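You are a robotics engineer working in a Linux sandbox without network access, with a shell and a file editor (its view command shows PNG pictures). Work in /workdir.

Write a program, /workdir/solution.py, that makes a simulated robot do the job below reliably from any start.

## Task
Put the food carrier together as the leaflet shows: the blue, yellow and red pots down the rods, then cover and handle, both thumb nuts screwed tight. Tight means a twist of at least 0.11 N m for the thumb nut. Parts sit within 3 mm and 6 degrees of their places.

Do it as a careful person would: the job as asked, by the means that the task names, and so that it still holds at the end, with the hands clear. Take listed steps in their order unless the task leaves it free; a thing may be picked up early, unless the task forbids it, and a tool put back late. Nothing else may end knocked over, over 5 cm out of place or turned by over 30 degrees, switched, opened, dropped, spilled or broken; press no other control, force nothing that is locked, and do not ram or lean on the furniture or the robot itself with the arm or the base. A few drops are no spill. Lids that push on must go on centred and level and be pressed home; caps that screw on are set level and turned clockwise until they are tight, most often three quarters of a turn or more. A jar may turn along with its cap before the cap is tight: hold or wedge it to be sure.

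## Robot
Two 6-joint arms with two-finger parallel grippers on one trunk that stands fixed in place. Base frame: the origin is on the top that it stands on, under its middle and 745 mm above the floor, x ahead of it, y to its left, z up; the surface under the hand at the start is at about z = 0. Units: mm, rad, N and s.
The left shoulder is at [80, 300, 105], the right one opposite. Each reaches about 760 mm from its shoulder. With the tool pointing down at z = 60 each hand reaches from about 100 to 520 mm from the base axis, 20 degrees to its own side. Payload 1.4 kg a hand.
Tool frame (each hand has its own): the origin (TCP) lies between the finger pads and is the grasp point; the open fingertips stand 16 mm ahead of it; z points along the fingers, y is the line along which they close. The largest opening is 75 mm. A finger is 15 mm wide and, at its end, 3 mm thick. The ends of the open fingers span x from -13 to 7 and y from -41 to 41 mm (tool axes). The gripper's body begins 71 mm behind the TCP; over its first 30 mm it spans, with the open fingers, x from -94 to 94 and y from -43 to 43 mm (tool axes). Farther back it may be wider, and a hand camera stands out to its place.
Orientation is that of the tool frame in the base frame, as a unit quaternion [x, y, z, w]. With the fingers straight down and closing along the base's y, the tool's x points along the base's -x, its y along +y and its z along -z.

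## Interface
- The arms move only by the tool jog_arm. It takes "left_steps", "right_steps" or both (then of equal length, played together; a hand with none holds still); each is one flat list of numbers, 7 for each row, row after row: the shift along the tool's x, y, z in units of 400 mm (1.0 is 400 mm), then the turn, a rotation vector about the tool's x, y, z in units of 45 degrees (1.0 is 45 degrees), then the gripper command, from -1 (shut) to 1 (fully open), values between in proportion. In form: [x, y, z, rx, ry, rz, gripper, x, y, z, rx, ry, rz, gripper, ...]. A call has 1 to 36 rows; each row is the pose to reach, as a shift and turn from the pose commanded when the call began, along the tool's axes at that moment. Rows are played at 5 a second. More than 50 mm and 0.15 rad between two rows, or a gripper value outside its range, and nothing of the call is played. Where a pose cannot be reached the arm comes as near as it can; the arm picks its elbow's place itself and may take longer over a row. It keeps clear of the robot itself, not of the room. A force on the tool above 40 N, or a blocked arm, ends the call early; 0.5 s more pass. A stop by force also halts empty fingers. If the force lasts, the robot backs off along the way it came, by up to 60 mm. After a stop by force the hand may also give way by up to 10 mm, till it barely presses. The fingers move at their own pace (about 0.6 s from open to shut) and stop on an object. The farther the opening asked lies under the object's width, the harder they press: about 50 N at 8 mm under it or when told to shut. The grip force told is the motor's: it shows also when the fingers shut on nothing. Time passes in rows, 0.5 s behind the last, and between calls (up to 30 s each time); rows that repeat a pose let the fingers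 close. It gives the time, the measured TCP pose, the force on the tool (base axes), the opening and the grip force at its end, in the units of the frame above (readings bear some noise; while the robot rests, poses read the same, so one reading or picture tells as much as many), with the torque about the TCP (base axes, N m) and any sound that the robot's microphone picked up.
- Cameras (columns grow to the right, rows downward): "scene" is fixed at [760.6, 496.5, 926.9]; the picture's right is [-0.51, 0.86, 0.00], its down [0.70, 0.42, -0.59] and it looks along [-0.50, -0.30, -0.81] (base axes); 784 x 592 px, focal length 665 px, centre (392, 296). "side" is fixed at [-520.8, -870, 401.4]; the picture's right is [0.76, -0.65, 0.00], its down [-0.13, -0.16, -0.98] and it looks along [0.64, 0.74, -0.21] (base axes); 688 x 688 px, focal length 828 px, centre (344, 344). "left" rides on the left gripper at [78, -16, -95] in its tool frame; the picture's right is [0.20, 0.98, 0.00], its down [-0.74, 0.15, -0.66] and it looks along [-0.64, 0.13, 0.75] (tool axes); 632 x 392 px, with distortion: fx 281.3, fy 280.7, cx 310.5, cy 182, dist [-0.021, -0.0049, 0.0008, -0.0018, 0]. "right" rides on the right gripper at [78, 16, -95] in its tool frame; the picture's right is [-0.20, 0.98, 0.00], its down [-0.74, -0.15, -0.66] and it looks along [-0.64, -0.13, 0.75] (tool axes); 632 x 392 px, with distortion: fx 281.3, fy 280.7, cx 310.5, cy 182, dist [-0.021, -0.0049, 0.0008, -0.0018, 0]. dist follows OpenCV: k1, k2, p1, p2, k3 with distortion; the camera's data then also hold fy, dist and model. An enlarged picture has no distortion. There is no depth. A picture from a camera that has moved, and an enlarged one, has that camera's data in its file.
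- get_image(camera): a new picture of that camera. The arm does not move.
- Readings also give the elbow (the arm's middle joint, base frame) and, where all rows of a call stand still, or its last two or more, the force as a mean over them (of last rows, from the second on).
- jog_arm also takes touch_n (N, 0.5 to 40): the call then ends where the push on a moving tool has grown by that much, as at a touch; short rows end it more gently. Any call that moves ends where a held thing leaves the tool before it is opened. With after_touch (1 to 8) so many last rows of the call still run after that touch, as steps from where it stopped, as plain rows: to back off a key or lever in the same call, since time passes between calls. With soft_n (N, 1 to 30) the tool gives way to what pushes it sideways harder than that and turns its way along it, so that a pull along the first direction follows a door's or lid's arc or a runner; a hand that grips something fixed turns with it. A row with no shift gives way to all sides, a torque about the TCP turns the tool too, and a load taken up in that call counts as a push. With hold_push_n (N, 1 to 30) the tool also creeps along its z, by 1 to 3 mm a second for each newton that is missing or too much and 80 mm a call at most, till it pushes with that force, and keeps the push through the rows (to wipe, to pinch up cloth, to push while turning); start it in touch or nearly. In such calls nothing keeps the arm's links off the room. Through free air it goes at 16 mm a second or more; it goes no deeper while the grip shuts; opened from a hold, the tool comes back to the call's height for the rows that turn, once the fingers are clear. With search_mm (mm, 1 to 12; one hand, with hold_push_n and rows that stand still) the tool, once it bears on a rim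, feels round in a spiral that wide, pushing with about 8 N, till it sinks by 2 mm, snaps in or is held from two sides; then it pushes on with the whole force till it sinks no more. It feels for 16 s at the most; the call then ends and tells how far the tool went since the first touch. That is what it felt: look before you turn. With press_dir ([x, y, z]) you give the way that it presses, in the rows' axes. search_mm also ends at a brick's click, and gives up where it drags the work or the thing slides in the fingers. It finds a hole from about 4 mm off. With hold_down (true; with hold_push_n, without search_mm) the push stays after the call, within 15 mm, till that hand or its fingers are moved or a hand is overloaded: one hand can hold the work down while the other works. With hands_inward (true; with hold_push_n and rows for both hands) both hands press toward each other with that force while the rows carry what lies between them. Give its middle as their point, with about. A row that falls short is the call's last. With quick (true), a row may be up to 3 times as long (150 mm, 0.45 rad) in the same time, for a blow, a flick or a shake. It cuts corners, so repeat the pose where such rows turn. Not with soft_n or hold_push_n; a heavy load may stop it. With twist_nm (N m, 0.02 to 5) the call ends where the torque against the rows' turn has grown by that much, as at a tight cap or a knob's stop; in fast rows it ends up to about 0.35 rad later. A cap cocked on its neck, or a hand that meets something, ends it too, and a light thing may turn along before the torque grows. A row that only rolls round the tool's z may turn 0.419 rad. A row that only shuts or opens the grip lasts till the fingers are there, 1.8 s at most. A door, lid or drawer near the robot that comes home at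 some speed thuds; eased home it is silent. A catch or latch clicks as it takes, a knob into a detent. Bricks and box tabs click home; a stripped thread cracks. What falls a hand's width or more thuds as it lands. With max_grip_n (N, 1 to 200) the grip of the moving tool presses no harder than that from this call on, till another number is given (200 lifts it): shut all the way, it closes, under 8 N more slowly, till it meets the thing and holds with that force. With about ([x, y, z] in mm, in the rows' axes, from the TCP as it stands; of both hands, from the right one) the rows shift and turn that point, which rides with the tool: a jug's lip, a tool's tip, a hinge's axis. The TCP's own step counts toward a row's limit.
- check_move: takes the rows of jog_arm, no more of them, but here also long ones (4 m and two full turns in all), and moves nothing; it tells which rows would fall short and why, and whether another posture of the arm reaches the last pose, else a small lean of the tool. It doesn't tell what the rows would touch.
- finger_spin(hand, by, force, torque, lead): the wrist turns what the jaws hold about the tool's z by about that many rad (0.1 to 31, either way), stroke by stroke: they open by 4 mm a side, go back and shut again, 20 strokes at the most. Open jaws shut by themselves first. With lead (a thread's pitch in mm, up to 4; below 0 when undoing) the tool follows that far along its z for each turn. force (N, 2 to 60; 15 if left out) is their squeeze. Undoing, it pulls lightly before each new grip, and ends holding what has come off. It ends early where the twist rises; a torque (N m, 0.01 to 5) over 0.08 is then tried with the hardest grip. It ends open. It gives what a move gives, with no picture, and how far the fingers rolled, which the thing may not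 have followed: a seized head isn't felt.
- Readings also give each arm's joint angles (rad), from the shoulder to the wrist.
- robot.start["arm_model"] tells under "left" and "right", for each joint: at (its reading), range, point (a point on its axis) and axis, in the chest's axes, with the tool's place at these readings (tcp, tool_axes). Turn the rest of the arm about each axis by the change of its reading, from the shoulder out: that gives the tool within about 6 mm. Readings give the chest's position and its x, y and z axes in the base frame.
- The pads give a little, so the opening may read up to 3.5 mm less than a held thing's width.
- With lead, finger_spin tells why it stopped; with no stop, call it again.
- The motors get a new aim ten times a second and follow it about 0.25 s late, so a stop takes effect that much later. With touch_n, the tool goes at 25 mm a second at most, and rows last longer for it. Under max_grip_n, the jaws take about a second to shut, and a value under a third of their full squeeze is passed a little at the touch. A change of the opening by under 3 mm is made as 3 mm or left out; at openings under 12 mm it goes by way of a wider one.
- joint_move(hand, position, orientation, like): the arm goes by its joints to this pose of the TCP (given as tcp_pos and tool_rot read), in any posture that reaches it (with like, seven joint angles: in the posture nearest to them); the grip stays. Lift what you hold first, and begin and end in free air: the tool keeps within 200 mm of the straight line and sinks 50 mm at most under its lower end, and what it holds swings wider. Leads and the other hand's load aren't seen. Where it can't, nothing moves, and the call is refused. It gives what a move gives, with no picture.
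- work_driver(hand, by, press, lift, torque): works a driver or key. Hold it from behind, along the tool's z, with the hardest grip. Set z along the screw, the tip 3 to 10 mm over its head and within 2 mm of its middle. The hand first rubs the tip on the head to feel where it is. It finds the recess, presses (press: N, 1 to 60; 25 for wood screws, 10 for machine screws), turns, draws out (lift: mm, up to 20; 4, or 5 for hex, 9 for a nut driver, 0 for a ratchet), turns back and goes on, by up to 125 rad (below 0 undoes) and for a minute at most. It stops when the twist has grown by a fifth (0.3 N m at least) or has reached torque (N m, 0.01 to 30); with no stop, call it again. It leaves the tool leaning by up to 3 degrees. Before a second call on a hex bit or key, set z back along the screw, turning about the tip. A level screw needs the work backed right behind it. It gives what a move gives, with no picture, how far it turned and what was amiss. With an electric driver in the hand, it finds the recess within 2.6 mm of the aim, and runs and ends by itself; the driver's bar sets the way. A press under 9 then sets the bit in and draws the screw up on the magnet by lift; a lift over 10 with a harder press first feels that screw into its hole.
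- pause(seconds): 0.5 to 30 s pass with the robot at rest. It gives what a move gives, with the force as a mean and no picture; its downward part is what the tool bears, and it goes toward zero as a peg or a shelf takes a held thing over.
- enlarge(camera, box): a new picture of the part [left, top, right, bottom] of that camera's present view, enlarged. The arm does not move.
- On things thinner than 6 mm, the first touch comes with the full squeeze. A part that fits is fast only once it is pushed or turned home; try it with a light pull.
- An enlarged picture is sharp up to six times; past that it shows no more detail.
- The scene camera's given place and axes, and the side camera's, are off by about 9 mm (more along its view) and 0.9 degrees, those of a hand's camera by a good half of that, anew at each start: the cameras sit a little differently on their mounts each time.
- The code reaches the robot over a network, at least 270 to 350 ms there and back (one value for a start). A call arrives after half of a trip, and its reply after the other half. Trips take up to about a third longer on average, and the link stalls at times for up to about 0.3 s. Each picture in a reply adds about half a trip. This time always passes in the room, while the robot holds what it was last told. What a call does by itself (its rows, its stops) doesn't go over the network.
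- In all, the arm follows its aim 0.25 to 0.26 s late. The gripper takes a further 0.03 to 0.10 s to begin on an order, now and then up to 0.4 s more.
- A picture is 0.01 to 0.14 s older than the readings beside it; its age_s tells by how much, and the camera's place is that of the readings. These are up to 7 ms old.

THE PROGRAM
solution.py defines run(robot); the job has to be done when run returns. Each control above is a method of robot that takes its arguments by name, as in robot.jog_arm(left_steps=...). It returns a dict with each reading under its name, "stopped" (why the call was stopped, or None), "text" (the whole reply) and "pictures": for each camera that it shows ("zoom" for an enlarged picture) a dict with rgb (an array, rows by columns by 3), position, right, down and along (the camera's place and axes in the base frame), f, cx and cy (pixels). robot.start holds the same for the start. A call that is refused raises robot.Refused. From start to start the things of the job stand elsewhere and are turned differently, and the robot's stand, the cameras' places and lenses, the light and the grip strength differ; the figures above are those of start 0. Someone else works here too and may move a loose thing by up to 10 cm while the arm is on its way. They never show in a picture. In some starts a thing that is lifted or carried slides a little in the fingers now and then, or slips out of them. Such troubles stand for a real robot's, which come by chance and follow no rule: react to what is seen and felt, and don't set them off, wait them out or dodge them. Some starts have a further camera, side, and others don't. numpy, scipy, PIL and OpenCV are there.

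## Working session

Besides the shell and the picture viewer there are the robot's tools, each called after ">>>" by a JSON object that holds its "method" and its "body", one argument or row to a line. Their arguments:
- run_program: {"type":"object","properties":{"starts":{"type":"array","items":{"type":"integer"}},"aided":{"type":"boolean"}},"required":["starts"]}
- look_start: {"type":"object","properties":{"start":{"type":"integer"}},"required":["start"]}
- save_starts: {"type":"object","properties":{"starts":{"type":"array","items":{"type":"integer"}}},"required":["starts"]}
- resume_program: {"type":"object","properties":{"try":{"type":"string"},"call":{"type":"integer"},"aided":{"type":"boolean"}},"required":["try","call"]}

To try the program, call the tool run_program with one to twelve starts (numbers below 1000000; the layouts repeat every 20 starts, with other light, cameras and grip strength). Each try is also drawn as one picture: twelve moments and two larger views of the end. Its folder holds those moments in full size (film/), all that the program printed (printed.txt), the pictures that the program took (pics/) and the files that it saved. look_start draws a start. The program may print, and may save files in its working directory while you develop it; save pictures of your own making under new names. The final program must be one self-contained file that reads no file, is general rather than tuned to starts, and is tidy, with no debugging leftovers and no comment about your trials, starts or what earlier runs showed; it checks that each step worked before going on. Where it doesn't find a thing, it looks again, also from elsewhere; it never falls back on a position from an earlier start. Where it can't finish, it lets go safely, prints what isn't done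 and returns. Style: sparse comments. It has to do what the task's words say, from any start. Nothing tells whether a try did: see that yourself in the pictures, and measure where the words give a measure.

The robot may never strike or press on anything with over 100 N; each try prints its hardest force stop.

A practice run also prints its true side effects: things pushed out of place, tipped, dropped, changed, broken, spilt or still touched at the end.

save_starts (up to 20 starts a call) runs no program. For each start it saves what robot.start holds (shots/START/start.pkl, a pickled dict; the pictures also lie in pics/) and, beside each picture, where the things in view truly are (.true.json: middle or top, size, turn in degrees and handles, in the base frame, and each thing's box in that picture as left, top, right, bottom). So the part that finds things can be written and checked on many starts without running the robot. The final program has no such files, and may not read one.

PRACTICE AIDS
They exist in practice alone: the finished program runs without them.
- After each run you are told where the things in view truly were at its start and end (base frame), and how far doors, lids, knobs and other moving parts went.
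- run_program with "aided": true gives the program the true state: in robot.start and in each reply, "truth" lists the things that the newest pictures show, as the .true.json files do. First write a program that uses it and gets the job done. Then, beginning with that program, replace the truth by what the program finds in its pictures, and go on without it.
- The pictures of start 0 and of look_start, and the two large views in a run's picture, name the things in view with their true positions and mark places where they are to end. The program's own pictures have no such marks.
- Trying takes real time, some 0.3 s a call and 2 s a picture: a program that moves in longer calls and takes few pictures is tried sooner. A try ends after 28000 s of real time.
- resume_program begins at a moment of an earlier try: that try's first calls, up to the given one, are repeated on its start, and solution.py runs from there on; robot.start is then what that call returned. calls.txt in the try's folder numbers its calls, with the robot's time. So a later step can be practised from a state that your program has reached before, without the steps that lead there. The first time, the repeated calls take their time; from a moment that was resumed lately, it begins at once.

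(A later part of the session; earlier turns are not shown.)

>>> {"method": "run_program", "body": {
  "starts": [300,302,303,305,306,309,310,311,313,314,316,317],
  "aided": false
}}

```text
start 300: the program ran to its end; ended at 2097 s after 992 calls; force stops 0; side effects: none; picture: runs/042_start300/film.png
truly, at the start (base frame, mm): carrier frame middle [389.0, 76.0, 76.0], turned 127.0 degrees; blue enamel pot middle [320.0, -133.0, 27.0], turned 0.0 degrees; yellow enamel pot middle [308.0, 550.0, 27.0], turned 0.0 degrees; red enamel pot middle [307.0, 400.0, 27.0], turned 0.0 degrees; enamel cover middle [320.0, -283.0, 20.0], turned 0.0 degrees; carrying handle middle [442.0, 475.0, 32.0], turned -90.0 degrees; thumb nut middle [452.0, -148.0, 13.0], turned -90.0 degrees; thumb nut middle [452.0, -228.0, 13.0], turned -90.0 degrees; cover tray middle [355.0, -208.0, 6.0], turned -90.0 degrees; pot tray middle [342.0, 475.0, 6.0], turned -90.0 degrees; grooved pillar middle [296.0, -313.0, -110.0], turned -90.0 degrees; food carrier leaflet middle [605.0, 127.0, 133.0], turned -90.0 degrees; folded teal t-shirt middle [506.0, -198.0, -127.0], turned -89.0 degrees; grooved pillar middle [232.0, -313.0, -110.0], turned -90.0 degrees; folded teal t-shirt middle [505.0, -206.0, -148.0], turned -91.0 degrees; linen tray middle [505.0, -203.0, -157.0], turned -90.0 degrees
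truly, at the end (base frame, mm): carrier frame middle [384.0, 68.0, 76.0], turned 110.0 degrees; blue enamel pot middle [384.0, 67.0, 27.0], turned -70.0 degrees; yellow enamel pot middle [384.0, 67.0, 67.0], turned -69.0 degrees; red enamel pot middle [385.0, 68.0, 107.0], turned -70.0 degrees; enamel cover middle [385.0, 68.0, 137.0], turned 110.0 degrees; carrying handle middle [384.0, 69.0, 164.0], turned 110.0 degrees; thumb nut middle [409.0, 0.0, 149.0], turned -94.0 degrees; thumb nut middle [359.0, 135.0, 149.0], turned -16.0 degrees; pot tray middle [342.0, 475.0, 6.0], turned -90.0 degrees; cover tray middle [355.0, -208.0, 6.0], turned -90.0 degrees; grooved pillar middle [296.0, -313.0, -110.0], turned -90.0 degrees; grooved pillar middle [232.0, -313.0, -110.0], turned -90.0 degrees; grooved pillar middle [168.0, -313.0, -110.0], turned -90.0 degrees; balcony door left sash middle [289.0, 741.0, 362.0], slid to 0.0 (shut 0.0, open 600.0); grooved pillar middle [104.0, -313.0, -110.0], turned -90.0 degrees; food carrier leaflet middle [605.0, 127.0, 133.0], turned -90.0 degrees
truly, parts that move: balcony door left sash slides from 0 (shut) to 600 (open) mm: 0 at the start, 0 to 0 on the way, 0 at the end
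first thumb nut: the right arm was stopped in row 7 (right hand): the held thing left the tool; the commanded pose is now the measured one
The food carrier is put together; the thumb nuts are tight at 0.30 and 0.24 N m.

start 302: the program ran to its end; ended at 1982 s after 993 calls; force stops 0; side effects: none; picture: runs/042_start302/film.png
truly, at the start (base frame, mm): carrier frame middle [389.0, 120.0, 76.0], turned -177.0 degrees; blue enamel pot middle [317.0, -117.0, 27.0], turned 1.0 degrees; yellow enamel pot middle [308.0, 553.0, 27.0], turned 2.0 degrees; red enamel pot middle [313.0, 403.0, 27.0], turned 2.0 degrees; enamel cover middle [319.0, -267.0, 20.0], turned 1.0 degrees; carrying handle middle [445.0, 482.0, 32.0], turned -88.0 degrees; thumb nut middle [449.0, -130.0, 13.0], turned -89.0 degrees; thumb nut middle [450.0, -210.0, 13.0], turned -89.0 degrees; cover tray middle [353.0, -192.0, 6.0], turned -89.0 degrees; pot tray middle [345.0, 479.0, 6.0], turned -88.0 degrees; grooved pillar middle [296.0, -313.0, -110.0], turned -90.0 degrees; food carrier leaflet middle [611.0, 113.0, 133.0], turned -90.0 degrees; grooved pillar middle [232.0, -313.0, -110.0], turned -90.0 degrees; folded teal t-shirt middle [506.0, -198.0, -127.0], turned -89.0 degrees; folded teal t-shirt middle [505.0, -206.0, -148.0], turned -91.0 degrees; linen tray middle [505.0, -203.0, -157.0], turned -90.0 degrees
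truly, at the end (base frame, mm): carrier frame middle [386.0, 128.0, 76.0], turned 166.0 degrees; blue enamel pot middle [386.0, 128.0, 27.0], turned -15.0 degrees; yellow enamel pot middle [386.0, 128.0, 67.0], turned -15.0 degrees; red enamel pot middle [386.0, 128.0, 107.0], turned -14.0 degrees; enamel cover middle [385.0, 128.0, 137.0], turned -15.0 degrees; carrying handle middle [385.0, 128.0, 164.0], turned 165.0 degrees; thumb nut middle [455.0, 111.0, 149.0], turned -126.0 degrees; thumb nut middle [316.0, 146.0, 149.0], turned -130.0 degrees; pot tray middle [345.0, 479.0, 6.0], turned -88.0 degrees; cover tray middle [353.0, -192.0, 6.0], turned -89.0 degrees; grooved pillar middle [296.0, -313.0, -110.0], turned -90.0 degrees; grooved pillar middle [232.0, -313.0, -110.0], turned -90.0 degrees; grooved pillar middle [168.0, -313.0, -110.0], turned -90.0 degrees; balcony door left sash middle [289.0, 741.0, 362.0], slid to 0.0 (shut 0.0, open 600.0); grooved pillar middle [104.0, -313.0, -110.0], turned -90.0 degrees; food carrier leaflet middle [611.0, 113.0, 133.0], turned -90.0 degrees
truly, parts that move: balcony door left sash slides from 0 (shut) to 600 (open) mm: 0 at the start, 0 to 0 on the way, 0 at the end
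The food carrier is put together; the thumb nuts are tight at 0.30 and 0.25 N m.

start 303: the program ran to its end; ended at 2646 s after 1308 calls; force stops 0; side effects: none; picture: runs/042_start303/film.png
truly, at the start (base frame, mm): carrier frame middle [400.0, 175.0, 76.0], turned 80.0 degrees; blue enamel pot middle [320.0, -133.0, 27.0], turned 0.0 degrees; yellow enamel pot middle [320.0, 537.0, 27.0], turned 0.0 degrees; red enamel pot middle [320.0, 387.0, 27.0], turned 0.0 degrees; enamel cover middle [320.0, -283.0, 20.0], turned 0.0 degrees; carrying handle middle [455.0, 462.0, 32.0], turned -90.0 degrees; thumb nut middle [452.0, -148.0, 13.0], turned -90.0 degrees; thumb nut middle [452.0, -228.0, 13.0], turned -90.0 degrees; cover tray middle [355.0, -208.0, 6.0], turned -90.0 degrees; pot tray middle [355.0, 462.0, 6.0], turned -90.0 degrees; food carrier leaflet middle [605.0, 127.0, 133.0], turned -90.0 degrees
truly, at the end (base frame, mm): carrier frame middle [400.0, 174.0, 76.0], turned 80.0 degrees; blue enamel pot middle [400.0, 173.0, 28.0], turned 80.0 degrees; yellow enamel pot middle [401.0, 174.0, 68.0], turned -100.0 degrees; red enamel pot middle [401.0, 174.0, 108.0], turned -100.0 degrees; enamel cover middle [400.0, 174.0, 138.0], turned 80.0 degrees; carrying handle middle [600.0, -165.0, 12.0], turned -142.0 degrees; thumb nut middle [452.0, -149.0, 13.0], turned -90.0 degrees; thumb nut middle [452.0, -228.0, 13.0], turned -90.0 degrees; cover tray middle [354.0, -209.0, 6.0], turned -90.0 degrees; pot tray middle [355.0, 462.0, 6.0], turned -90.0 degrees; balcony door left sash middle [289.0, 741.0, 362.0], slid to 0.0 (shut 0.0, open 600.0); food carrier leaflet middle [605.0, 127.0, 133.0], turned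 -90.0 degrees
truly, parts that move: balcony door left sash slides from 0 (shut) to 600 (open) mm: 0 at the start, 0 to 0 on the way, 0 at the end
cover: it is no longer where it was
handle: the left arm was stopped in row 8 (left hand): the held thing left the tool; the commanded pose is now the measured one
handle: cannot get a close look at the handle
handle: it has not come to rest in its place
handle: cannot find the handle
handle: cannot find the handle
handle: cannot find the handle
handle: cannot find the handle
handle: cannot find the handle
handle: cannot find the handle
Not done: the handle is not in its place. Not on the rods: handle, first thumb nut, second thumb nut. The nuts may not be tight.

start 305: the program ran to its end; ended at 2282 s after 1188 calls; force stops 0; side effects: none; picture: runs/042_start305/film.png
truly, at the start (base frame, mm): carrier frame middle [385.0, 116.0, 76.0], turned 9.0 degrees; blue enamel pot middle [320.0, -133.0, 27.0], turned 0.0 degrees; yellow enamel pot middle [310.0, 545.0, 27.0], turned -2.0 degrees; red enamel pot middle [279.0, 397.0, 27.0], turned -173.0 degrees; enamel cover middle [320.0, -283.0, 20.0], turned 0.0 degrees; carrying handle middle [442.0, 465.0, 32.0], turned -92.0 degrees; thumb nut middle [452.0, -148.0, 13.0], turned -90.0 degrees; thumb nut middle [452.0, -228.0, 13.0], turned -90.0 degrees; cover tray middle [355.0, -208.0, 6.0], turned -90.0 degrees; pot tray middle [342.0, 469.0, 6.0], turned -92.0 degrees; grooved pillar middle [296.0, -313.0, -110.0], turned -90.0 degrees; food carrier leaflet middle [605.0, 127.0, 133.0], turned -90.0 degrees; grooved pillar middle [232.0, -313.0, -110.0], turned -90.0 degrees; folded teal t-shirt middle [505.0, -206.0, -148.0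], turned -91.0 degrees; linen tray middle [505.0, -203.0, -157.0], turned -90.0 degrees; grooved pillar middle [168.0, -313.0, -110.0], turned -90.0 degrees
truly, at the end (base frame, mm): carrier frame middle [378.0, 126.0, 76.0], turned -15.0 degrees; blue enamel pot middle [377.0, 126.0, 27.0], turned -15.0 degrees; yellow enamel pot middle [377.0, 126.0, 67.0], turned -15.0 degrees; red enamel pot middle [378.0, 127.0, 107.0], turned 165.0 degrees; enamel cover middle [378.0, 126.0, 137.0], turned -15.0 degrees; carrying handle middle [377.0, 126.0, 164.0], turned 164.0 degrees; thumb nut middle [308.0, 144.0, 149.0], turned 76.0 degrees; thumb nut middle [447.0, 108.0, 149.0], turned 49.0 degrees; pot tray middle [342.0, 469.0, 6.0], turned -92.0 degrees; cover tray middle [355.0, -208.0, 6.0], turned -90.0 degrees; grooved pillar middle [296.0, -313.0, -110.0], turned -90.0 degrees; grooved pillar middle [232.0, -313.0, -110.0], turned -90.0 degrees; grooved pillar middle [168.0, -313.0, -110.0], turned -90.0 degrees; balcony door left sash middle [289.0, 741.0, 362.0], slid to 0.0 (shut 0.0, open 600.0); grooved pillar middle [104.0, -313.0, -110.0], turned -90.0 degrees; food carrier leaflet middle [605.0, 127.0, 133.0], turned -90.0 degrees
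truly, parts that move: balcony door left sash slides from 0 (shut) to 600 (open) mm: 0 at the start, 0 to 0 on the way, 0 at the end
yellow pot: the left arm was stopped in row 8 (left hand): the held thing left the tool; the commanded pose is now the measured one
The food carrier is put together; the thumb nuts are tight at 0.18 and 0.26 N m.

start 306: the program ran to its end; ended at 1989 s after 986 calls; force stops 0; side effects: none; picture: runs/042_start306/film.png
truly, at the start (base frame, mm): carrier frame middle [367.0, 98.0, 76.0], turned 98.0 degrees; blue enamel pot middle [316.0, -105.0, 27.0], turned 0.0 degrees; yellow enamel pot middle [310.0, 547.0, 27.0], turned -2.0 degrees; red enamel pot middle [303.0, 397.0, 27.0], turned -2.0 degrees; enamel cover middle [316.0, -255.0, 20.0], turned 0.0 degrees; carrying handle middle [441.0, 467.0, 32.0], turned -92.0 degrees; thumb nut middle [448.0, -119.0, 13.0], turned -90.0 degrees; thumb nut middle [448.0, -199.0, 13.0], turned -90.0 degrees; cover tray middle [351.0, -180.0, 6.0], turned -90.0 degrees; pot tray middle [341.0, 471.0, 6.0], turned -92.0 degrees; grooved pillar middle [296.0, -313.0, -110.0], turned -90.0 degrees; food carrier leaflet middle [610.0, 95.0, 133.0], turned -90.0 degrees; linen tray middle [505.0, -203.0, -157.0], turned -90.0 degrees; pane tray middle [200.0, -203.0, -149.0], turned -90.0 degrees
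truly, at the end (base frame, mm): carrier frame middle [358.0, 92.0, 76.0], turned 75.0 degrees; blue enamel pot middle [359.0, 92.0, 27.0], turned 75.0 degrees; yellow enamel pot middle [358.0, 91.0, 67.0], turned -105.0 degrees; red enamel pot middle [358.0, 91.0, 107.0], turned -105.0 degrees; enamel cover middle [357.0, 92.0, 137.0], turned 75.0 degrees; carrying handle middle [359.0, 91.0, 164.0], turned 75.0 degrees; thumb nut middle [339.0, 22.0, 149.0], turned -162.0 degrees; thumb nut middle [376.0, 161.0, 149.0], turned 39.0 degrees; pot tray middle [341.0, 471.0, 6.0], turned -92.0 degrees; cover tray middle [351.0, -180.0, 6.0], turned -90.0 degrees; grooved pillar middle [296.0, -313.0, -110.0], turned -90.0 degrees; balcony door left sash middle [289.0, 741.0, 362.0], slid to 0.0 (shut 0.0, open 600.0)
truly, parts that move: balcony door left sash slides from 0 (shut) to 600 (open) mm: 0 at the start, 0 to 0 on the way, 0 at the end
red pot: the left arm was stopped in row 6 (left hand): the held thing left the tool; the commanded pose is now the measured one
cover: the right arm was stopped in row 9 (right hand): the held thing left the tool; the commanded pose is now the measured one
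The food carrier is put together; the thumb nuts are tight at 0.25 and 0.25 N m.

start 309: the program ran to its end; ended at 1812 s after 914 calls; force stops 0; side effects: none; picture: runs/042_start309/film.png
truly, at the start (base frame, mm): carrier frame middle [391.0, 64.0, 76.0], turned 125.0 degrees; blue enamel pot middle [320.0, -183.0, 27.0], turned 0.0 degrees; yellow enamel pot middle [320.0, 487.0, 27.0], turned 0.0 degrees; red enamel pot middle [305.0, 322.0, 27.0], turned 166.0 degrees; enamel cover middle [320.0, -333.0, 20.0], turned 0.0 degrees; carrying handle middle [455.0, 412.0, 32.0], turned -90.0 degrees; thumb nut middle [452.0, -198.0, 13.0], turned -90.0 degrees; thumb nut middle [452.0, -278.0, 13.0], turned -90.0 degrees; cover tray middle [355.0, -258.0, 6.0], turned -90.0 degrees; pot tray middle [355.0, 412.0, 6.0], turned -90.0 degrees; grooved pillar middle [296.0, -363.0, -110.0], turned -90.0 degrees; grooved pillar middle [232.0, -363.0, -110.0], turned -90.0 degrees; food carrier leaflet middle [605.0, 77.0, 133.0], turned -90.0 degrees; linen tray middle [505.0, -253.0, -157.0], turned -90.0 degrees; pane tray middle [200.0, -253.0, -149.0], turned -90.0 degrees
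truly, at the end (base frame, mm): carrier frame middle [389.0, 55.0, 76.0], turned 116.0 degrees; blue enamel pot middle [389.0, 54.0, 27.0], turned -64.0 degrees; yellow enamel pot middle [389.0, 54.0, 67.0], turned -64.0 degrees; red enamel pot middle [390.0, 55.0, 107.0], turned 116.0 degrees; enamel cover middle [390.0, 55.0, 137.0], turned 116.0 degrees; carrying handle middle [390.0, 55.0, 164.0], turned 116.0 degrees; thumb nut middle [358.0, 119.0, 149.0], turned -39.0 degrees; thumb nut middle [420.0, -10.0, 149.0], turned -148.0 degrees; cover tray middle [355.0, -258.0, 6.0], turned -90.0 degrees; pot tray middle [355.0, 412.0, 6.0], turned -90.0 degrees; grooved pillar middle [296.0, -363.0, -110.0], turned -90.0 degrees; grooved pillar middle [232.0, -363.0, -110.0], turned -90.0 degrees; balcony door left sash middle [289.0, 691.0, 362.0], slid to 0.0 (shut 0.0, open 600.0); pane tray middle [200.0, -253.0, -149.0], turned -90.0 degrees; linen tray middle [505.0, -253.0, -157.0], turned -90.0 degrees
truly, parts that move: balcony door left sash slides from 0 (shut) to 600 (open) mm: 0 at the start, 0 to 0 on the way, 0 at the end
red pot: it did not come up with the hand
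red pot: it cannot go on as it is held
The food carrier is put together; the thumb nuts are tight at 0.21 and 0.31 N m.

start 310: the program ran to its end; ended at 1670 s after 859 calls; force stops 0; side effects: none; picture: runs/042_start310/film.png
truly, at the start (base frame, mm): carrier frame middle [390.0, 73.0, 76.0], turned -19.0 degrees; blue enamel pot middle [320.0, -133.0, 27.0], turned 0.0 degrees; yellow enamel pot middle [320.0, 537.0, 27.0], turned 0.0 degrees; red enamel pot middle [301.0, 380.0, 27.0], turned 13.0 degrees; enamel cover middle [320.0, -283.0, 20.0], turned 0.0 degrees; carrying handle middle [455.0, 462.0, 32.0], turned -90.0 degrees; thumb nut middle [452.0, -148.0, 13.0], turned -90.0 degrees; thumb nut middle [452.0, -228.0, 13.0], turned -90.0 degrees; cover tray middle [355.0, -208.0, 6.0], turned -90.0 degrees; pot tray middle [355.0, 462.0, 6.0], turned -90.0 degrees; food carrier leaflet middle [605.0, 127.0, 133.0], turned -90.0 degrees; pane tray middle [200.0, -203.0, -149.0], turned -90.0 degrees; airlock tray middle [505.0, 127.0, -277.0], turned -90.0 degrees
truly, at the end (base frame, mm): carrier frame middle [386.0, 79.0, 76.0], turned -38.0 degrees; blue enamel pot middle [385.0, 79.0, 27.0], turned -38.0 degrees; yellow enamel pot middle [386.0, 79.0, 67.0], turned -38.0 degrees; red enamel pot middle [386.0, 80.0, 107.0], turned -38.0 degrees; enamel cover middle [386.0, 80.0, 137.0], turned -38.0 degrees; carrying handle middle [386.0, 81.0, 164.0], turned 142.0 degrees; thumb nut middle [443.0, 36.0, 149.0], turned -103.0 degrees; thumb nut middle [328.0, 123.0, 149.0], turned -113.0 degrees; pot tray middle [355.0, 462.0, 6.0], turned -90.0 degrees; cover tray middle [355.0, -208.0, 6.0], turned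 -90.0 degrees; balcony door left sash middle [289.0, 741.0, 362.0], slid to 0.0 (shut 0.0, open 600.0); food carrier leaflet middle [605.0, 127.0, 133.0], turned -90.0 degrees
truly, parts that move: balcony door left sash slides from 0 (shut) to 600 (open) mm: 0 at the start, 0 to 0 on the way, 0 at the end
The food carrier is put together; the thumb nuts are tight at 0.29 and 0.30 N m.

start 311: the program ran to its end; ended at 2206 s after 1046 calls; force stops 0; side effects: none; picture: runs/042_start311/film.png
truly, at the start (base frame, mm): carrier frame middle [396.0, 168.0, 76.0], turned 112.0 degrees; blue enamel pot middle [320.0, -133.0, 27.0], turned 0.0 degrees; yellow enamel pot middle [320.0, 537.0, 27.0], turned 0.0 degrees; red enamel pot middle [320.0, 387.0, 27.0], turned 0.0 degrees; enamel cover middle [320.0, -283.0, 20.0], turned 0.0 degrees; carrying handle middle [455.0, 462.0, 32.0], turned -90.0 degrees; thumb nut middle [452.0, -148.0, 13.0], turned -90.0 degrees; thumb nut middle [452.0, -228.0, 13.0], turned -90.0 degrees; cover tray middle [355.0, -208.0, 6.0], turned -90.0 degrees; pot tray middle [355.0, 462.0, 6.0], turned -90.0 degrees; grooved pillar middle [296.0, -313.0, -110.0], turned -90.0 degrees; food carrier leaflet middle [608.0, 133.0, 133.0], turned -89.0 degrees; grooved pillar middle [232.0, -313.0, -110.0], turned -90.0 degrees; linen tray middle [505.0, -203.0, -157.0], turned -90.0 degrees; pane tray middle [200.0, -203.0, -149.0], turned -90.0 degrees
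truly, at the end (base frame, mm): carrier frame middle [379.0, 148.0, 76.0], turned 59.0 degrees; blue enamel pot middle [379.0, 147.0, 27.0], turned -122.0 degrees; yellow enamel pot middle [378.0, 147.0, 67.0], turned -122.0 degrees; red enamel pot middle [379.0, 148.0, 107.0], turned -122.0 degrees; enamel cover middle [378.0, 148.0, 137.0], turned 58.0 degrees; carrying handle middle [379.0, 148.0, 164.0], turned 58.0 degrees; thumb nut middle [341.0, 86.0, 149.0], turned -117.0 degrees; thumb nut middle [416.0, 210.0, 149.0], turned 128.0 degrees; pot tray middle [355.0, 462.0, 6.0], turned -90.0 degrees; cover tray middle [355.0, -208.0, 6.0], turned -90.0 degrees; grooved pillar middle [296.0, -313.0, -110.0], turned -90.0 degrees; grooved pillar middle [232.0, -313.0, -110.0], turned -90.0 degrees; balcony door left sash middle [289.0, 741.0, 362.0], slid to 0.0 (shut 0.0, open 600.0); food carrier leaflet middle [608.0, 133.0, 133.0], turned -89.0 degrees; pane tray middle [200.0, -203.0, -149.0], turned -90.0 degrees
truly, parts that move: balcony door left sash slides from 0 (shut) to 600 (open) mm: 0 at the start, 0 to 0 on the way, 0 at the end
first thumb nut: the right arm was stopped in row 8 (right hand): the held thing left the tool; the commanded pose is now the measured one
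second thumb nut: the right arm cannot reach
The food carrier is put together; the thumb nuts are tight at 0.31 and 0.30 N m.

start 313: the program ran to its end; ended at 1876 s after 934 calls; force stops 0; side effects: none; picture: runs/042_start313/film.png
truly, at the start (base frame, mm): carrier frame middle [368.0, 158.0, 76.0], turned -81.0 degrees; blue enamel pot middle [320.0, -133.0, 27.0], turned 0.0 degrees; yellow enamel pot middle [320.0, 537.0, 27.0], turned 0.0 degrees; red enamel pot middle [320.0, 387.0, 27.0], turned 0.0 degrees; enamel cover middle [320.0, -283.0, 20.0], turned 0.0 degrees; carrying handle middle [455.0, 462.0, 32.0], turned -90.0 degrees; thumb nut middle [452.0, -148.0, 13.0], turned -90.0 degrees; thumb nut middle [452.0, -228.0, 13.0], turned -90.0 degrees; cover tray middle [355.0, -208.0, 6.0], turned -90.0 degrees; pot tray middle [355.0, 462.0, 6.0], turned -90.0 degrees; food carrier leaflet middle [609.0, 120.0, 133.0], turned -90.0 degrees; pane tray middle [200.0, -203.0, -149.0], turned -90.0 degrees
truly, at the end (base frame, mm): carrier frame middle [359.0, 157.0, 76.0], turned -113.0 degrees; blue enamel pot middle [360.0, 158.0, 27.0], turned 68.0 degrees; yellow enamel pot middle [360.0, 156.0, 67.0], turned -113.0 degrees; red enamel pot middle [360.0, 156.0, 107.0], turned -113.0 degrees; enamel cover middle [361.0, 157.0, 137.0], turned -113.0 degrees; carrying handle middle [361.0, 157.0, 164.0], turned 67.0 degrees; thumb nut middle [332.0, 90.0, 149.0], turned -174.0 degrees; thumb nut middle [387.0, 223.0, 149.0], turned -150.0 degrees; cover tray middle [355.0, -208.0, 6.0], turned -90.0 degrees; pot tray middle [355.0, 462.0, 6.0], turned -90.0 degrees; pane tray middle [200.0, -203.0, -149.0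], turned -90.0 degrees; balcony door left sash middle [289.0, 741.0, 362.0], slid to 0.0 (shut 0.0, open 600.0); food carrier leaflet middle [609.0, 120.0, 133.0], turned -90.0 degrees
truly, parts that move: balcony door left sash slides from 0 (shut) to 600 (open) mm: 0 at the start, 0 to 0 on the way, 0 at the end
cover: it is no longer where it was
first thumb nut: the right arm was stopped in row 8 (right hand): the held thing left the tool; the commanded pose is now the measured one
The food carrier is put together; the thumb nuts are tight at 0.29 and 0.20 N m.

start 314: the program ran to its end; ended at 2089 s after 1059 calls; force stops 0; side effects: none; picture: runs/042_start314/film.png
truly, at the start (base frame, mm): carrier frame middle [392.0, 142.0, 76.0], turned -97.0 degrees; blue enamel pot middle [320.0, -133.0, 27.0], turned 0.0 degrees; yellow enamel pot middle [300.0, 543.0, 27.0], turned -1.0 degrees; red enamel pot middle [260.0, 382.0, 27.0], turned -88.0 degrees; enamel cover middle [320.0, -283.0, 20.0], turned 0.0 degrees; carrying handle middle [434.0, 466.0, 32.0], turned -91.0 degrees; thumb nut middle [452.0, -148.0, 13.0], turned -90.0 degrees; thumb nut middle [452.0, -228.0, 13.0], turned -90.0 degrees; cover tray middle [355.0, -208.0, 6.0], turned -90.0 degrees; pot tray middle [334.0, 467.0, 6.0], turned -91.0 degrees; grooved pillar middle [296.0, -313.0, -110.0], turned -90.0 degrees; food carrier leaflet middle [605.0, 127.0, 133.0], turned -90.0 degrees; grooved pillar middle [232.0, -313.0, -110.0], turned -90.0 degrees; folded teal t-shirt middle [505.0, -206.0, -148.0], turned -91.0 degrees; linen tray middle [505.0, -203.0, -157.0], turned -90.0 degrees; grooved pillar middle [168.0, -313.0, -110.0], turned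 -90.0 degrees
truly, at the end (base frame, mm): carrier frame middle [382.0, 142.0, 76.0], turned -132.0 degrees; blue enamel pot middle [383.0, 143.0, 27.0], turned 49.0 degrees; yellow enamel pot middle [383.0, 142.0, 67.0], turned -132.0 degrees; red enamel pot middle [383.0, 143.0, 107.0], turned -132.0 degrees; enamel cover middle [383.0, 142.0, 137.0], turned 48.0 degrees; carrying handle middle [383.0, 142.0, 164.0], turned -131.0 degrees; thumb nut middle [430.0, 196.0, 149.0], turned -125.0 degrees; thumb nut middle [334.0, 89.0, 149.0], turned -90.0 degrees; pot tray middle [334.0, 467.0, 6.0], turned -91.0 degrees; cover tray middle [355.0, -208.0, 6.0], turned -90.0 degrees; grooved pillar middle [296.0, -313.0, -110.0], turned -90.0 degrees; grooved pillar middle [232.0, -313.0, -110.0], turned -90.0 degrees; grooved pillar middle [168.0, -313.0, -110.0], turned -90.0 degrees; balcony door left sash middle [289.0, 741.0, 362.0], slid to 0.0 (shut 0.0, open 600.0); grooved pillar middle [104.0, -313.0, -110.0], turned -90.0 degrees; food carrier leaflet middle [605.0, 127.0, 133.0], turned -90.0 degrees
truly, parts that move: balcony door left sash slides from 0 (shut) to 600 (open) mm: 0 at the start, 0 to 0 on the way, 0 at the end
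cover: the left arm was stopped in row 7 (left hand): the held thing left the tool; the commanded pose is now the measured one
cover: it is no longer where it was
The food carrier is put together; the thumb nuts are tight at 0.35 and 0.18 N m.

start 316: the program ran to its end; ended at 1872 s after 912 calls; force stops 0; side effects: none; picture: runs/042_start316/film.png
truly, at the start (base frame, mm): carrier frame middle [387.0, 164.0, 76.0], turned -74.0 degrees; blue enamel pot middle [320.0, -133.0, 27.0], turned 0.0 degrees; yellow enamel pot middle [320.0, 537.0, 27.0], turned 0.0 degrees; red enamel pot middle [320.0, 387.0, 27.0], turned 0.0 degrees; enamel cover middle [320.0, -283.0, 20.0], turned 0.0 degrees; carrying handle middle [455.0, 462.0, 32.0], turned -90.0 degrees; thumb nut middle [452.0, -148.0, 13.0], turned -90.0 degrees; thumb nut middle [452.0, -228.0, 13.0], turned -90.0 degrees; cover tray middle [355.0, -208.0, 6.0], turned -90.0 degrees; pot tray middle [355.0, 462.0, 6.0], turned -90.0 degrees; food carrier leaflet middle [607.0, 121.0, 133.0], turned -89.0 degrees; pane tray middle [200.0, -203.0, -149.0], turned -90.0 degrees; airlock tray middle [505.0, 127.0, -277.0], turned -90.0 degrees
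truly, at the end (base frame, mm): carrier frame middle [375.0, 148.0, 76.0], turned -115.0 degrees; blue enamel pot middle [375.0, 149.0, 27.0], turned -115.0 degrees; yellow enamel pot middle [376.0, 148.0, 67.0], turned -115.0 degrees; red enamel pot middle [375.0, 148.0, 107.0], turned -115.0 degrees; enamel cover middle [376.0, 148.0, 137.0], turned -115.0 degrees; carrying handle middle [375.0, 149.0, 164.0], turned 65.0 degrees; thumb nut middle [345.0, 83.0, 149.0], turned -103.0 degrees; thumb nut middle [405.0, 214.0, 149.0], turned -32.0 degrees; pot tray middle [355.0, 462.0, 6.0], turned -90.0 degrees; cover tray middle [355.0, -208.0, 6.0], turned -90.0 degrees; balcony door left sash middle [289.0, 741.0, 362.0], slid to 0.0 (shut 0.0, open 600.0); food carrier leaflet middle [607.0, 121.0, 133.0], turned -89.0 degrees
truly, parts that move: balcony door left sash slides from 0 (shut) to 600 (open) mm: 0 at the start, 0 to 0 on the way, 0 at the end
cover: it is no longer where it was
The food carrier is put together; the thumb nuts are tight at 0.31 and 0.20 N m.

start 317: the program ran to its end; ended at 1790 s after 863 calls; force stops 0; side effects: none; picture: runs/042_start317/film.png
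truly, at the start (base frame, mm): carrier frame middle [395.0, 165.0, 76.0], turned 90.0 degrees; blue enamel pot middle [320.0, -133.0, 27.0], turned 0.0 degrees; yellow enamel pot middle [320.0, 537.0, 27.0], turned 0.0 degrees; red enamel pot middle [320.0, 387.0, 27.0], turned 0.0 degrees; enamel cover middle [320.0, -283.0, 20.0], turned 0.0 degrees; carrying handle middle [455.0, 462.0, 32.0], turned -90.0 degrees; thumb nut middle [452.0, -148.0, 13.0], turned -90.0 degrees; thumb nut middle [452.0, -228.0, 13.0], turned -90.0 degrees; cover tray middle [355.0, -208.0, 6.0], turned -90.0 degrees; pot tray middle [355.0, 462.0, 6.0], turned -90.0 degrees; food carrier leaflet middle [605.0, 127.0, 133.0], turned -90.0 degrees; linen tray middle [505.0, -203.0, -157.0], turned -90.0 degrees; pane tray middle [200.0, -203.0, -149.0], turned -90.0 degrees
truly, at the end (base frame, mm): carrier frame middle [385.0, 162.0, 76.0], turned 61.0 degrees; blue enamel pot middle [387.0, 163.0, 27.0], turned 61.0 degrees; yellow enamel pot middle [386.0, 162.0, 67.0], turned -119.0 degrees; red enamel pot middle [385.0, 162.0, 107.0], turned -119.0 degrees; enamel cover middle [386.0, 162.0, 137.0], turned 61.0 degrees; carrying handle middle [385.0, 163.0, 164.0], turned -119.0 degrees; thumb nut middle [351.0, 99.0, 149.0], turned -117.0 degrees; thumb nut middle [420.0, 225.0, 149.0], turned -48.0 degrees; pot tray middle [355.0, 462.0, 6.0], turned -90.0 degrees; cover tray middle [355.0, -208.0, 6.0], turned -90.0 degrees; balcony door left sash middle [289.0, 741.0, 362.0], slid to 0.0 (shut 0.0, open 600.0); food carrier leaflet middle [605.0, 127.0, 133.0], turned -90.0 degrees; pane tray middle [200.0, -203.0, -149.0], turned -90.0 degrees
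truly, parts that move: balcony door left sash slides from 0 (shut) to 600 (open) mm: 0 at the start, 0 to 0 on the way, 0 at the end
The food carrier is put together; the thumb nuts are tight at 0.30 and 0.21 N m.
```

```bash
cd /workdir; ls runs/042_start303 | head; ls runs/042_start303/film | head -20; wc -l runs/042_start303/calls.txt; ls runs/042_start303/pics | wc -l
```

```text
calls.txt
film
film.png
pics
printed.txt
solution.py
00_0s.png
01_57s.png
02_147s.png
03_235s.png
04_365s.png
05_567s.png
06_877s.png
07_1088s.png
08_1345s.png
09_1665s.png
10_2278s.png
11_2646s.png
1308 runs/042_start303/calls.txt
1760
```

View /workdir/runs/042_start303/film.png

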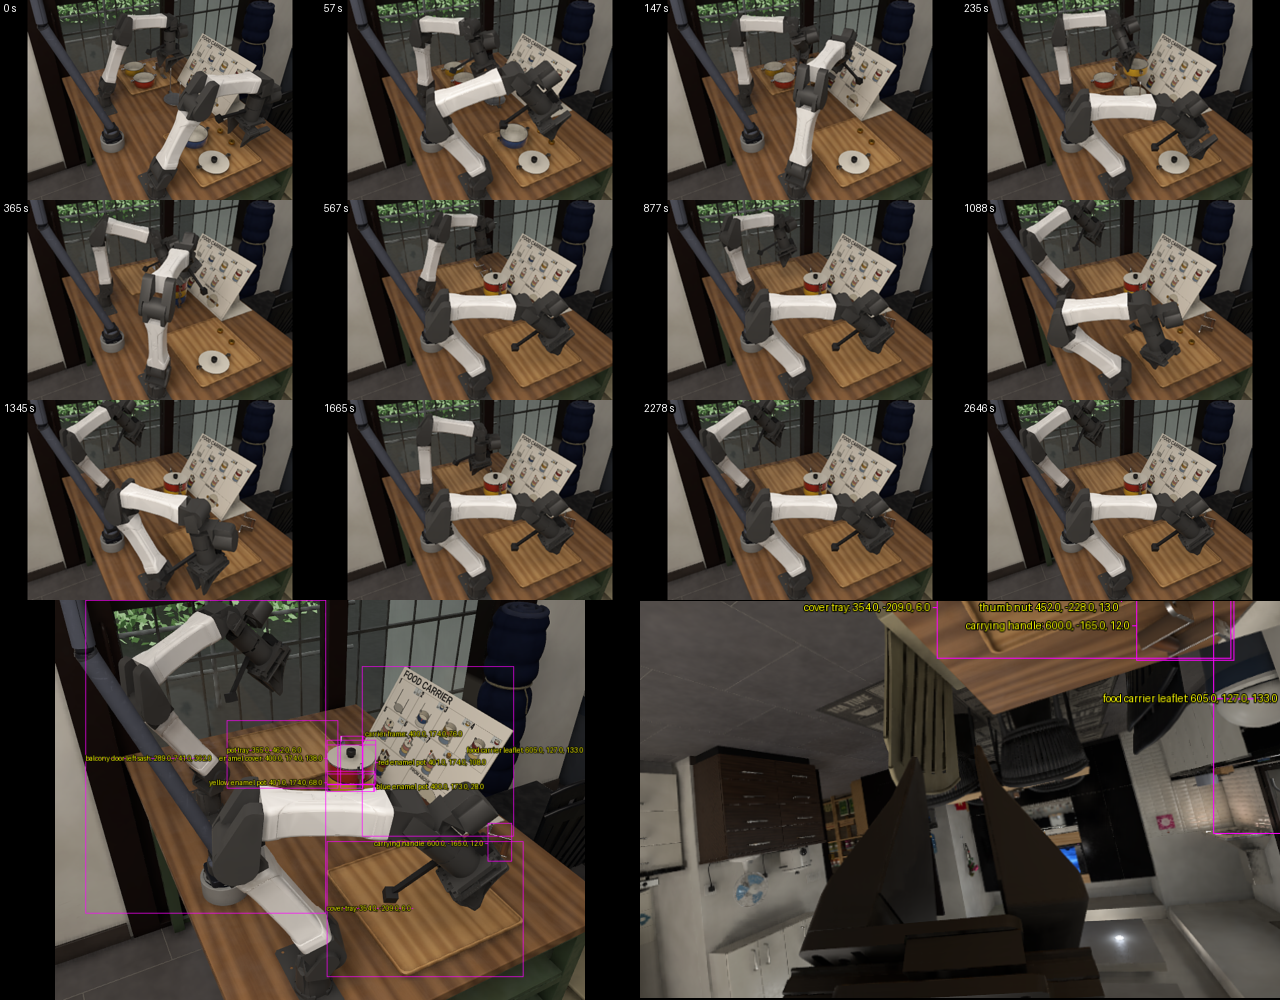

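```bash
cd /workdir && cat src/h_mount.py
```

```text
# ------------------------------------------------------------- down the rods

def misfit(cell, part):
    """How far the worst of a part's holes is off its rod, and the heights of the holes over the rods' tips."""
    holes = [[x, 0, MOUTH[part.shape]] for x in ((0,) if part.end else (PITCH, -PITCH))]
    x, y, z = at(inv(cell.frame.T) @ part.T, holes).T
    return np.hypot(np.abs(x) - PITCH, y).max(), z - ROD_TOP


def post_watcher(cell, arm, part, postures):
    """Brings the other hand's camera to where it sees the rods' tips past the working arm; returns that arm or None."""
    watcher = cell.other(arm)
    points = at(cell.frame.T, [p for k in ((part.end,) if part.end else (1, -1)) for p in
                               drum(k * PITCH, 5, ROD_TOP - 6, ROD_TOP + 1, 4) + drum(k * PITCH, 14, ROD_TOP + 9, ROD_TOP + 18, 6)])
    tool = arm.tool(postures[-1])
    blocks = cell.screens([part], []) + arm.blocks(postures[-1], arm.opening) + part.shape.blocks(tool @ part.local)
    ray = unit(points.mean(0) - (tool @ arm.camera.local)[:3, 3])
    q = cell.vantage(watcher, points, 240, 0.6, blocks, postures, lambda C: -abs(ray @ C[:3, 2]))
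    if q is None:
        return None
    cell.travel(watcher, q)
    cell.look_at_fingers(watcher)
    return watcher


def lift_off(cell, arm):
    """Draws a held part that may be on the rods straight up."""
    if arm.load and misfit(cell, arm.load)[0] < 20:
        with contextlib.suppress(Trouble):
            arm.glide(shifted(arm.T, max(HOVER - arm.load.T[2, 3], 0) * UP), 10.0, free=False)


def watch(cell, eyes, part):
    """Measures a part and the carrier with several cameras; returns whether the part was seen."""
    rods = at(cell.frame.T, brick((-95, 95), (-25, 25), (ROD_TOP - 45, ROD_TOP + 10)))
    points = np.vstack([rods, cell.outline([part], 8), cell.outline(cell.stack[3:][-1:] or [part], 4)])
    part_seen = carrier_seen = False
    for eye in eyes:
        view = cell.picture(eye, points)
        slop = None if part.parent is cell.frame else eye.slip() if eye is part.parent else SPUN
        trace = cell.sight(view, eye, part, slop)
        part_seen |= bool(trace and trace.whole())
        carrier_seen |= cell.sight_carrier(view, eye)
    if not carrier_seen:
        for arm in cell.arms.values():
            lift_off(cell, arm)
        find_carrier(cell)
        raise Trouble("the carrier was not where it had been")
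    return part_seen


def thread(cell, arm, part):
    """Lowers the held part down the rods onto its seat and lets go; returns the cameras that watched."""
    ways = Planner(cell, part).ways(arm, inv(part.local), RODS) if check_hold(cell, arm) else []
    if not ways:
        part.fallen = True
        set_down(cell, arm, range(len(part.shape.rests)))
        raise Trouble("it cannot go on as it is held")
    spin, level = yaw_of(inv(cell.frame.T) @ ways[0][1][0]), ROD_TOP - MOUTH[part.shape]

    def place(z, aside=(0, 0, 0)):
        return shifted(on_rods(cell, part, z, spin), aside) @ inv(part.local)

    def measure():
        if not watch(cell, eyes, part):
            raise Trouble("it is out of sight")
        return misfit(cell, part)

    cell.park(cell.other(arm))
    cell.travel(arm, arm.solve(place(HOVER)))
    watcher = post_watcher(cell, arm, part, [arm.solve(place(z)) for z in (part.seat, HOVER, level + 5)])
    eyes = [arm, None] + ([watcher] if watcher else [])
    measure()
    for attempt in range(8):
        aside = rz(2.1 * attempt) @ [1.5 * (attempt > 1), 0, 0]
        for height in (14, 8, 4.5, 3.5, 3.5, 3.5, 3.5, 3.5):
            arm.glide(place(level + height, aside), 6.0)
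            off, over = measure()
            if over.max() < 6 and (off < (0.55 if part.end else 0.8) or attempt > 1):
                break
        for depth in (5, 8):
            arm.glide(place(level - depth, aside), 3.0, free=False)
            cell.frame.loosen(TOUCHED)
            part.loosen(spread(0.3, 0.3, 0.005, 0.005))
            off, over = measure()
            if not -2.2 < over.max() < -1:
                break
        if off < (2 if part.end else 3) and over.max() < -2.2:
            break
    else:
        raise Trouble("it does not go over the rods")
    if level - part.seat > 20:
        arm.glide(place(part.seat + 8), 10.0, free=False)
    arm.glide(place(part.seat - 2), 3.0, free=False)
    cell.frame.loosen(4 * TOUCHED)
    release(arm, cell.frame, HOVER - part.seat)
    return eyes


def settled(cell, eyes, part):
    """Checks that a part that has left the hand sits in its place, and from then on takes it to be there."""
    spin = 0.0 if part.end else round(yaw_of(inv(cell.frame.T) @ part.T) / math.pi) * math.pi
    seat = pose([part.end * PITCH, 0, part.seat], rz(spin))
    part.restart(cell.frame, seat, spread(1.0, 3, 0.04, 0 if part.end else 0.02))
    part.known = watch(cell, eyes, part)
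    level = abs(part.local[2, 3] - part.seat) < 2.5 and tilt_of(part.local) < 0.05 + 4 * part.blur
    if part.known and level and misfit(cell, part)[0] < 4:
        part.restart(cell.frame, seat, spread(0.15, 0.4, 0.003, 0) if part.end else SEATED)
        return True
    part.attach(None)
    part.known, part.fallen = False, True
    return False


def withdraw(arm, opening):
    """Opens the fingers and draws them away as far as the arm can go."""
    arm.set_grip(opening)
    for clear in (backed(arm.T, 40), backed(arm.T, 28), shifted(arm.T, 40 * UP), shifted(arm.T, 15 * UP)):
        with contextlib.suppress(Trouble):
            return arm.glide(clear, 12.0)


def recover(cell):
    """After a mishap: notes what has left the hands, and draws the hands away."""
    reply = cell.robot.pause(seconds=1.0)
    for arm in cell.arms.values():
        arm.hear(reply)
        if arm.load and not holds(arm, arm.load):
            part, arm.load = arm.load, None
            part.attach(None)
            part.known, part.fallen = False, True
        lift_off(cell, arm)
        if not arm.load and (arm.grip == 0 or cell.gauge(arm, arm.opening)(arm.q) < 25):
            withdraw(arm, arm.grip or min(arm.opening + 11, FULL_OPENING))


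def persistent(tries, failure):
    """Makes a step with a part start over after each mishap."""
    def decorate(step):
        def repeated(cell, part):
            for _ in range(tries):
                try:
                    return step(cell, part)
                except Trouble as trouble:
                    print(f"{part.name}: {trouble}")
                    recover(cell)
            raise Trouble(f"the {part.name} {failure}")
        return repeated
    return decorate


def left_on_rods(cell, part):
    return not isinstance(part.parent, Arm) and part.T[2, 3] > part.seat - 10 and misfit(cell, part)[0] < 8


def settled_from_near(cell, part):
    part.known, arm = True, cell.by_nearness(part.T[1, 3])[0]
    return settled(cell, [None, arm] if look_from_near(cell, arm, part) else [None], part)


@persistent(9, "is not in its place")
def mount(cell, part):
    if left_on_rods(cell, part) and settled_from_near(cell, part):
        return
    if not isinstance(part.parent, Arm):
        fetch(cell, part)
    if not settled(cell, thread(cell, part.parent, part), part):
        raise Trouble("it has not come to rest in its place")


@persistent(4, "does not come off again")
def unmount(cell, nut):
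    """Takes a nut that has only been set on its rod off again and puts it by."""
    if nut.known and left_on_rods(cell, nut):
        nut.attach(None)
        step = Planner(cell, nut).step(nut.T, cell.arms.values(), [0])
        if not step:
            raise Trouble("there is no way to hold it")
        cell.park(cell.other(step[1]))
        take(cell, step[1], nut, *step[2:], undo=0.2)
    if isinstance(nut.parent, Arm):
        set_down(cell, nut.parent, range(len(NUT.rests)))


@persistent(3, "cannot be checked")
def stayed(cell, handle):
    """Whether the handle is still on both rods. If it has swung round one of them, notes where it lies."""
    for arm in cell.arms.values():
        cell.park(arm)
    view = cell.picture(None, around(at(cell.frame.T, [[0, 0, handle.seat]]), 130))
    cell.sight_carrier(view, None)
    camera = cell.aim(view, None, [handle])

    def match(local):
        handle.restart(cell.frame, local, SWUNG)
        T, _, cov = cell.belief.relate(handle, camera)
        return fit(view, HANDLE, T, T, cov, 4.0).quality()

    swings = [turned(pose([0, 0, handle.seat - 1]), angle * UP, np.array([end * PITCH, 0, 0]))
              for end in (1, -1) for angle in degrees(-45, 46, 3)]
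    handle.restart(cell.frame, max(swings, key=match), SWUNG)
    if cell.sight(view, None, handle) and misfit(cell, handle)[0] > 8:
        handle.attach(None)
        handle.known, handle.fallen = True, False
        return False
    return settled(cell, [None], handle) or settled_from_near(cell, handle)
```

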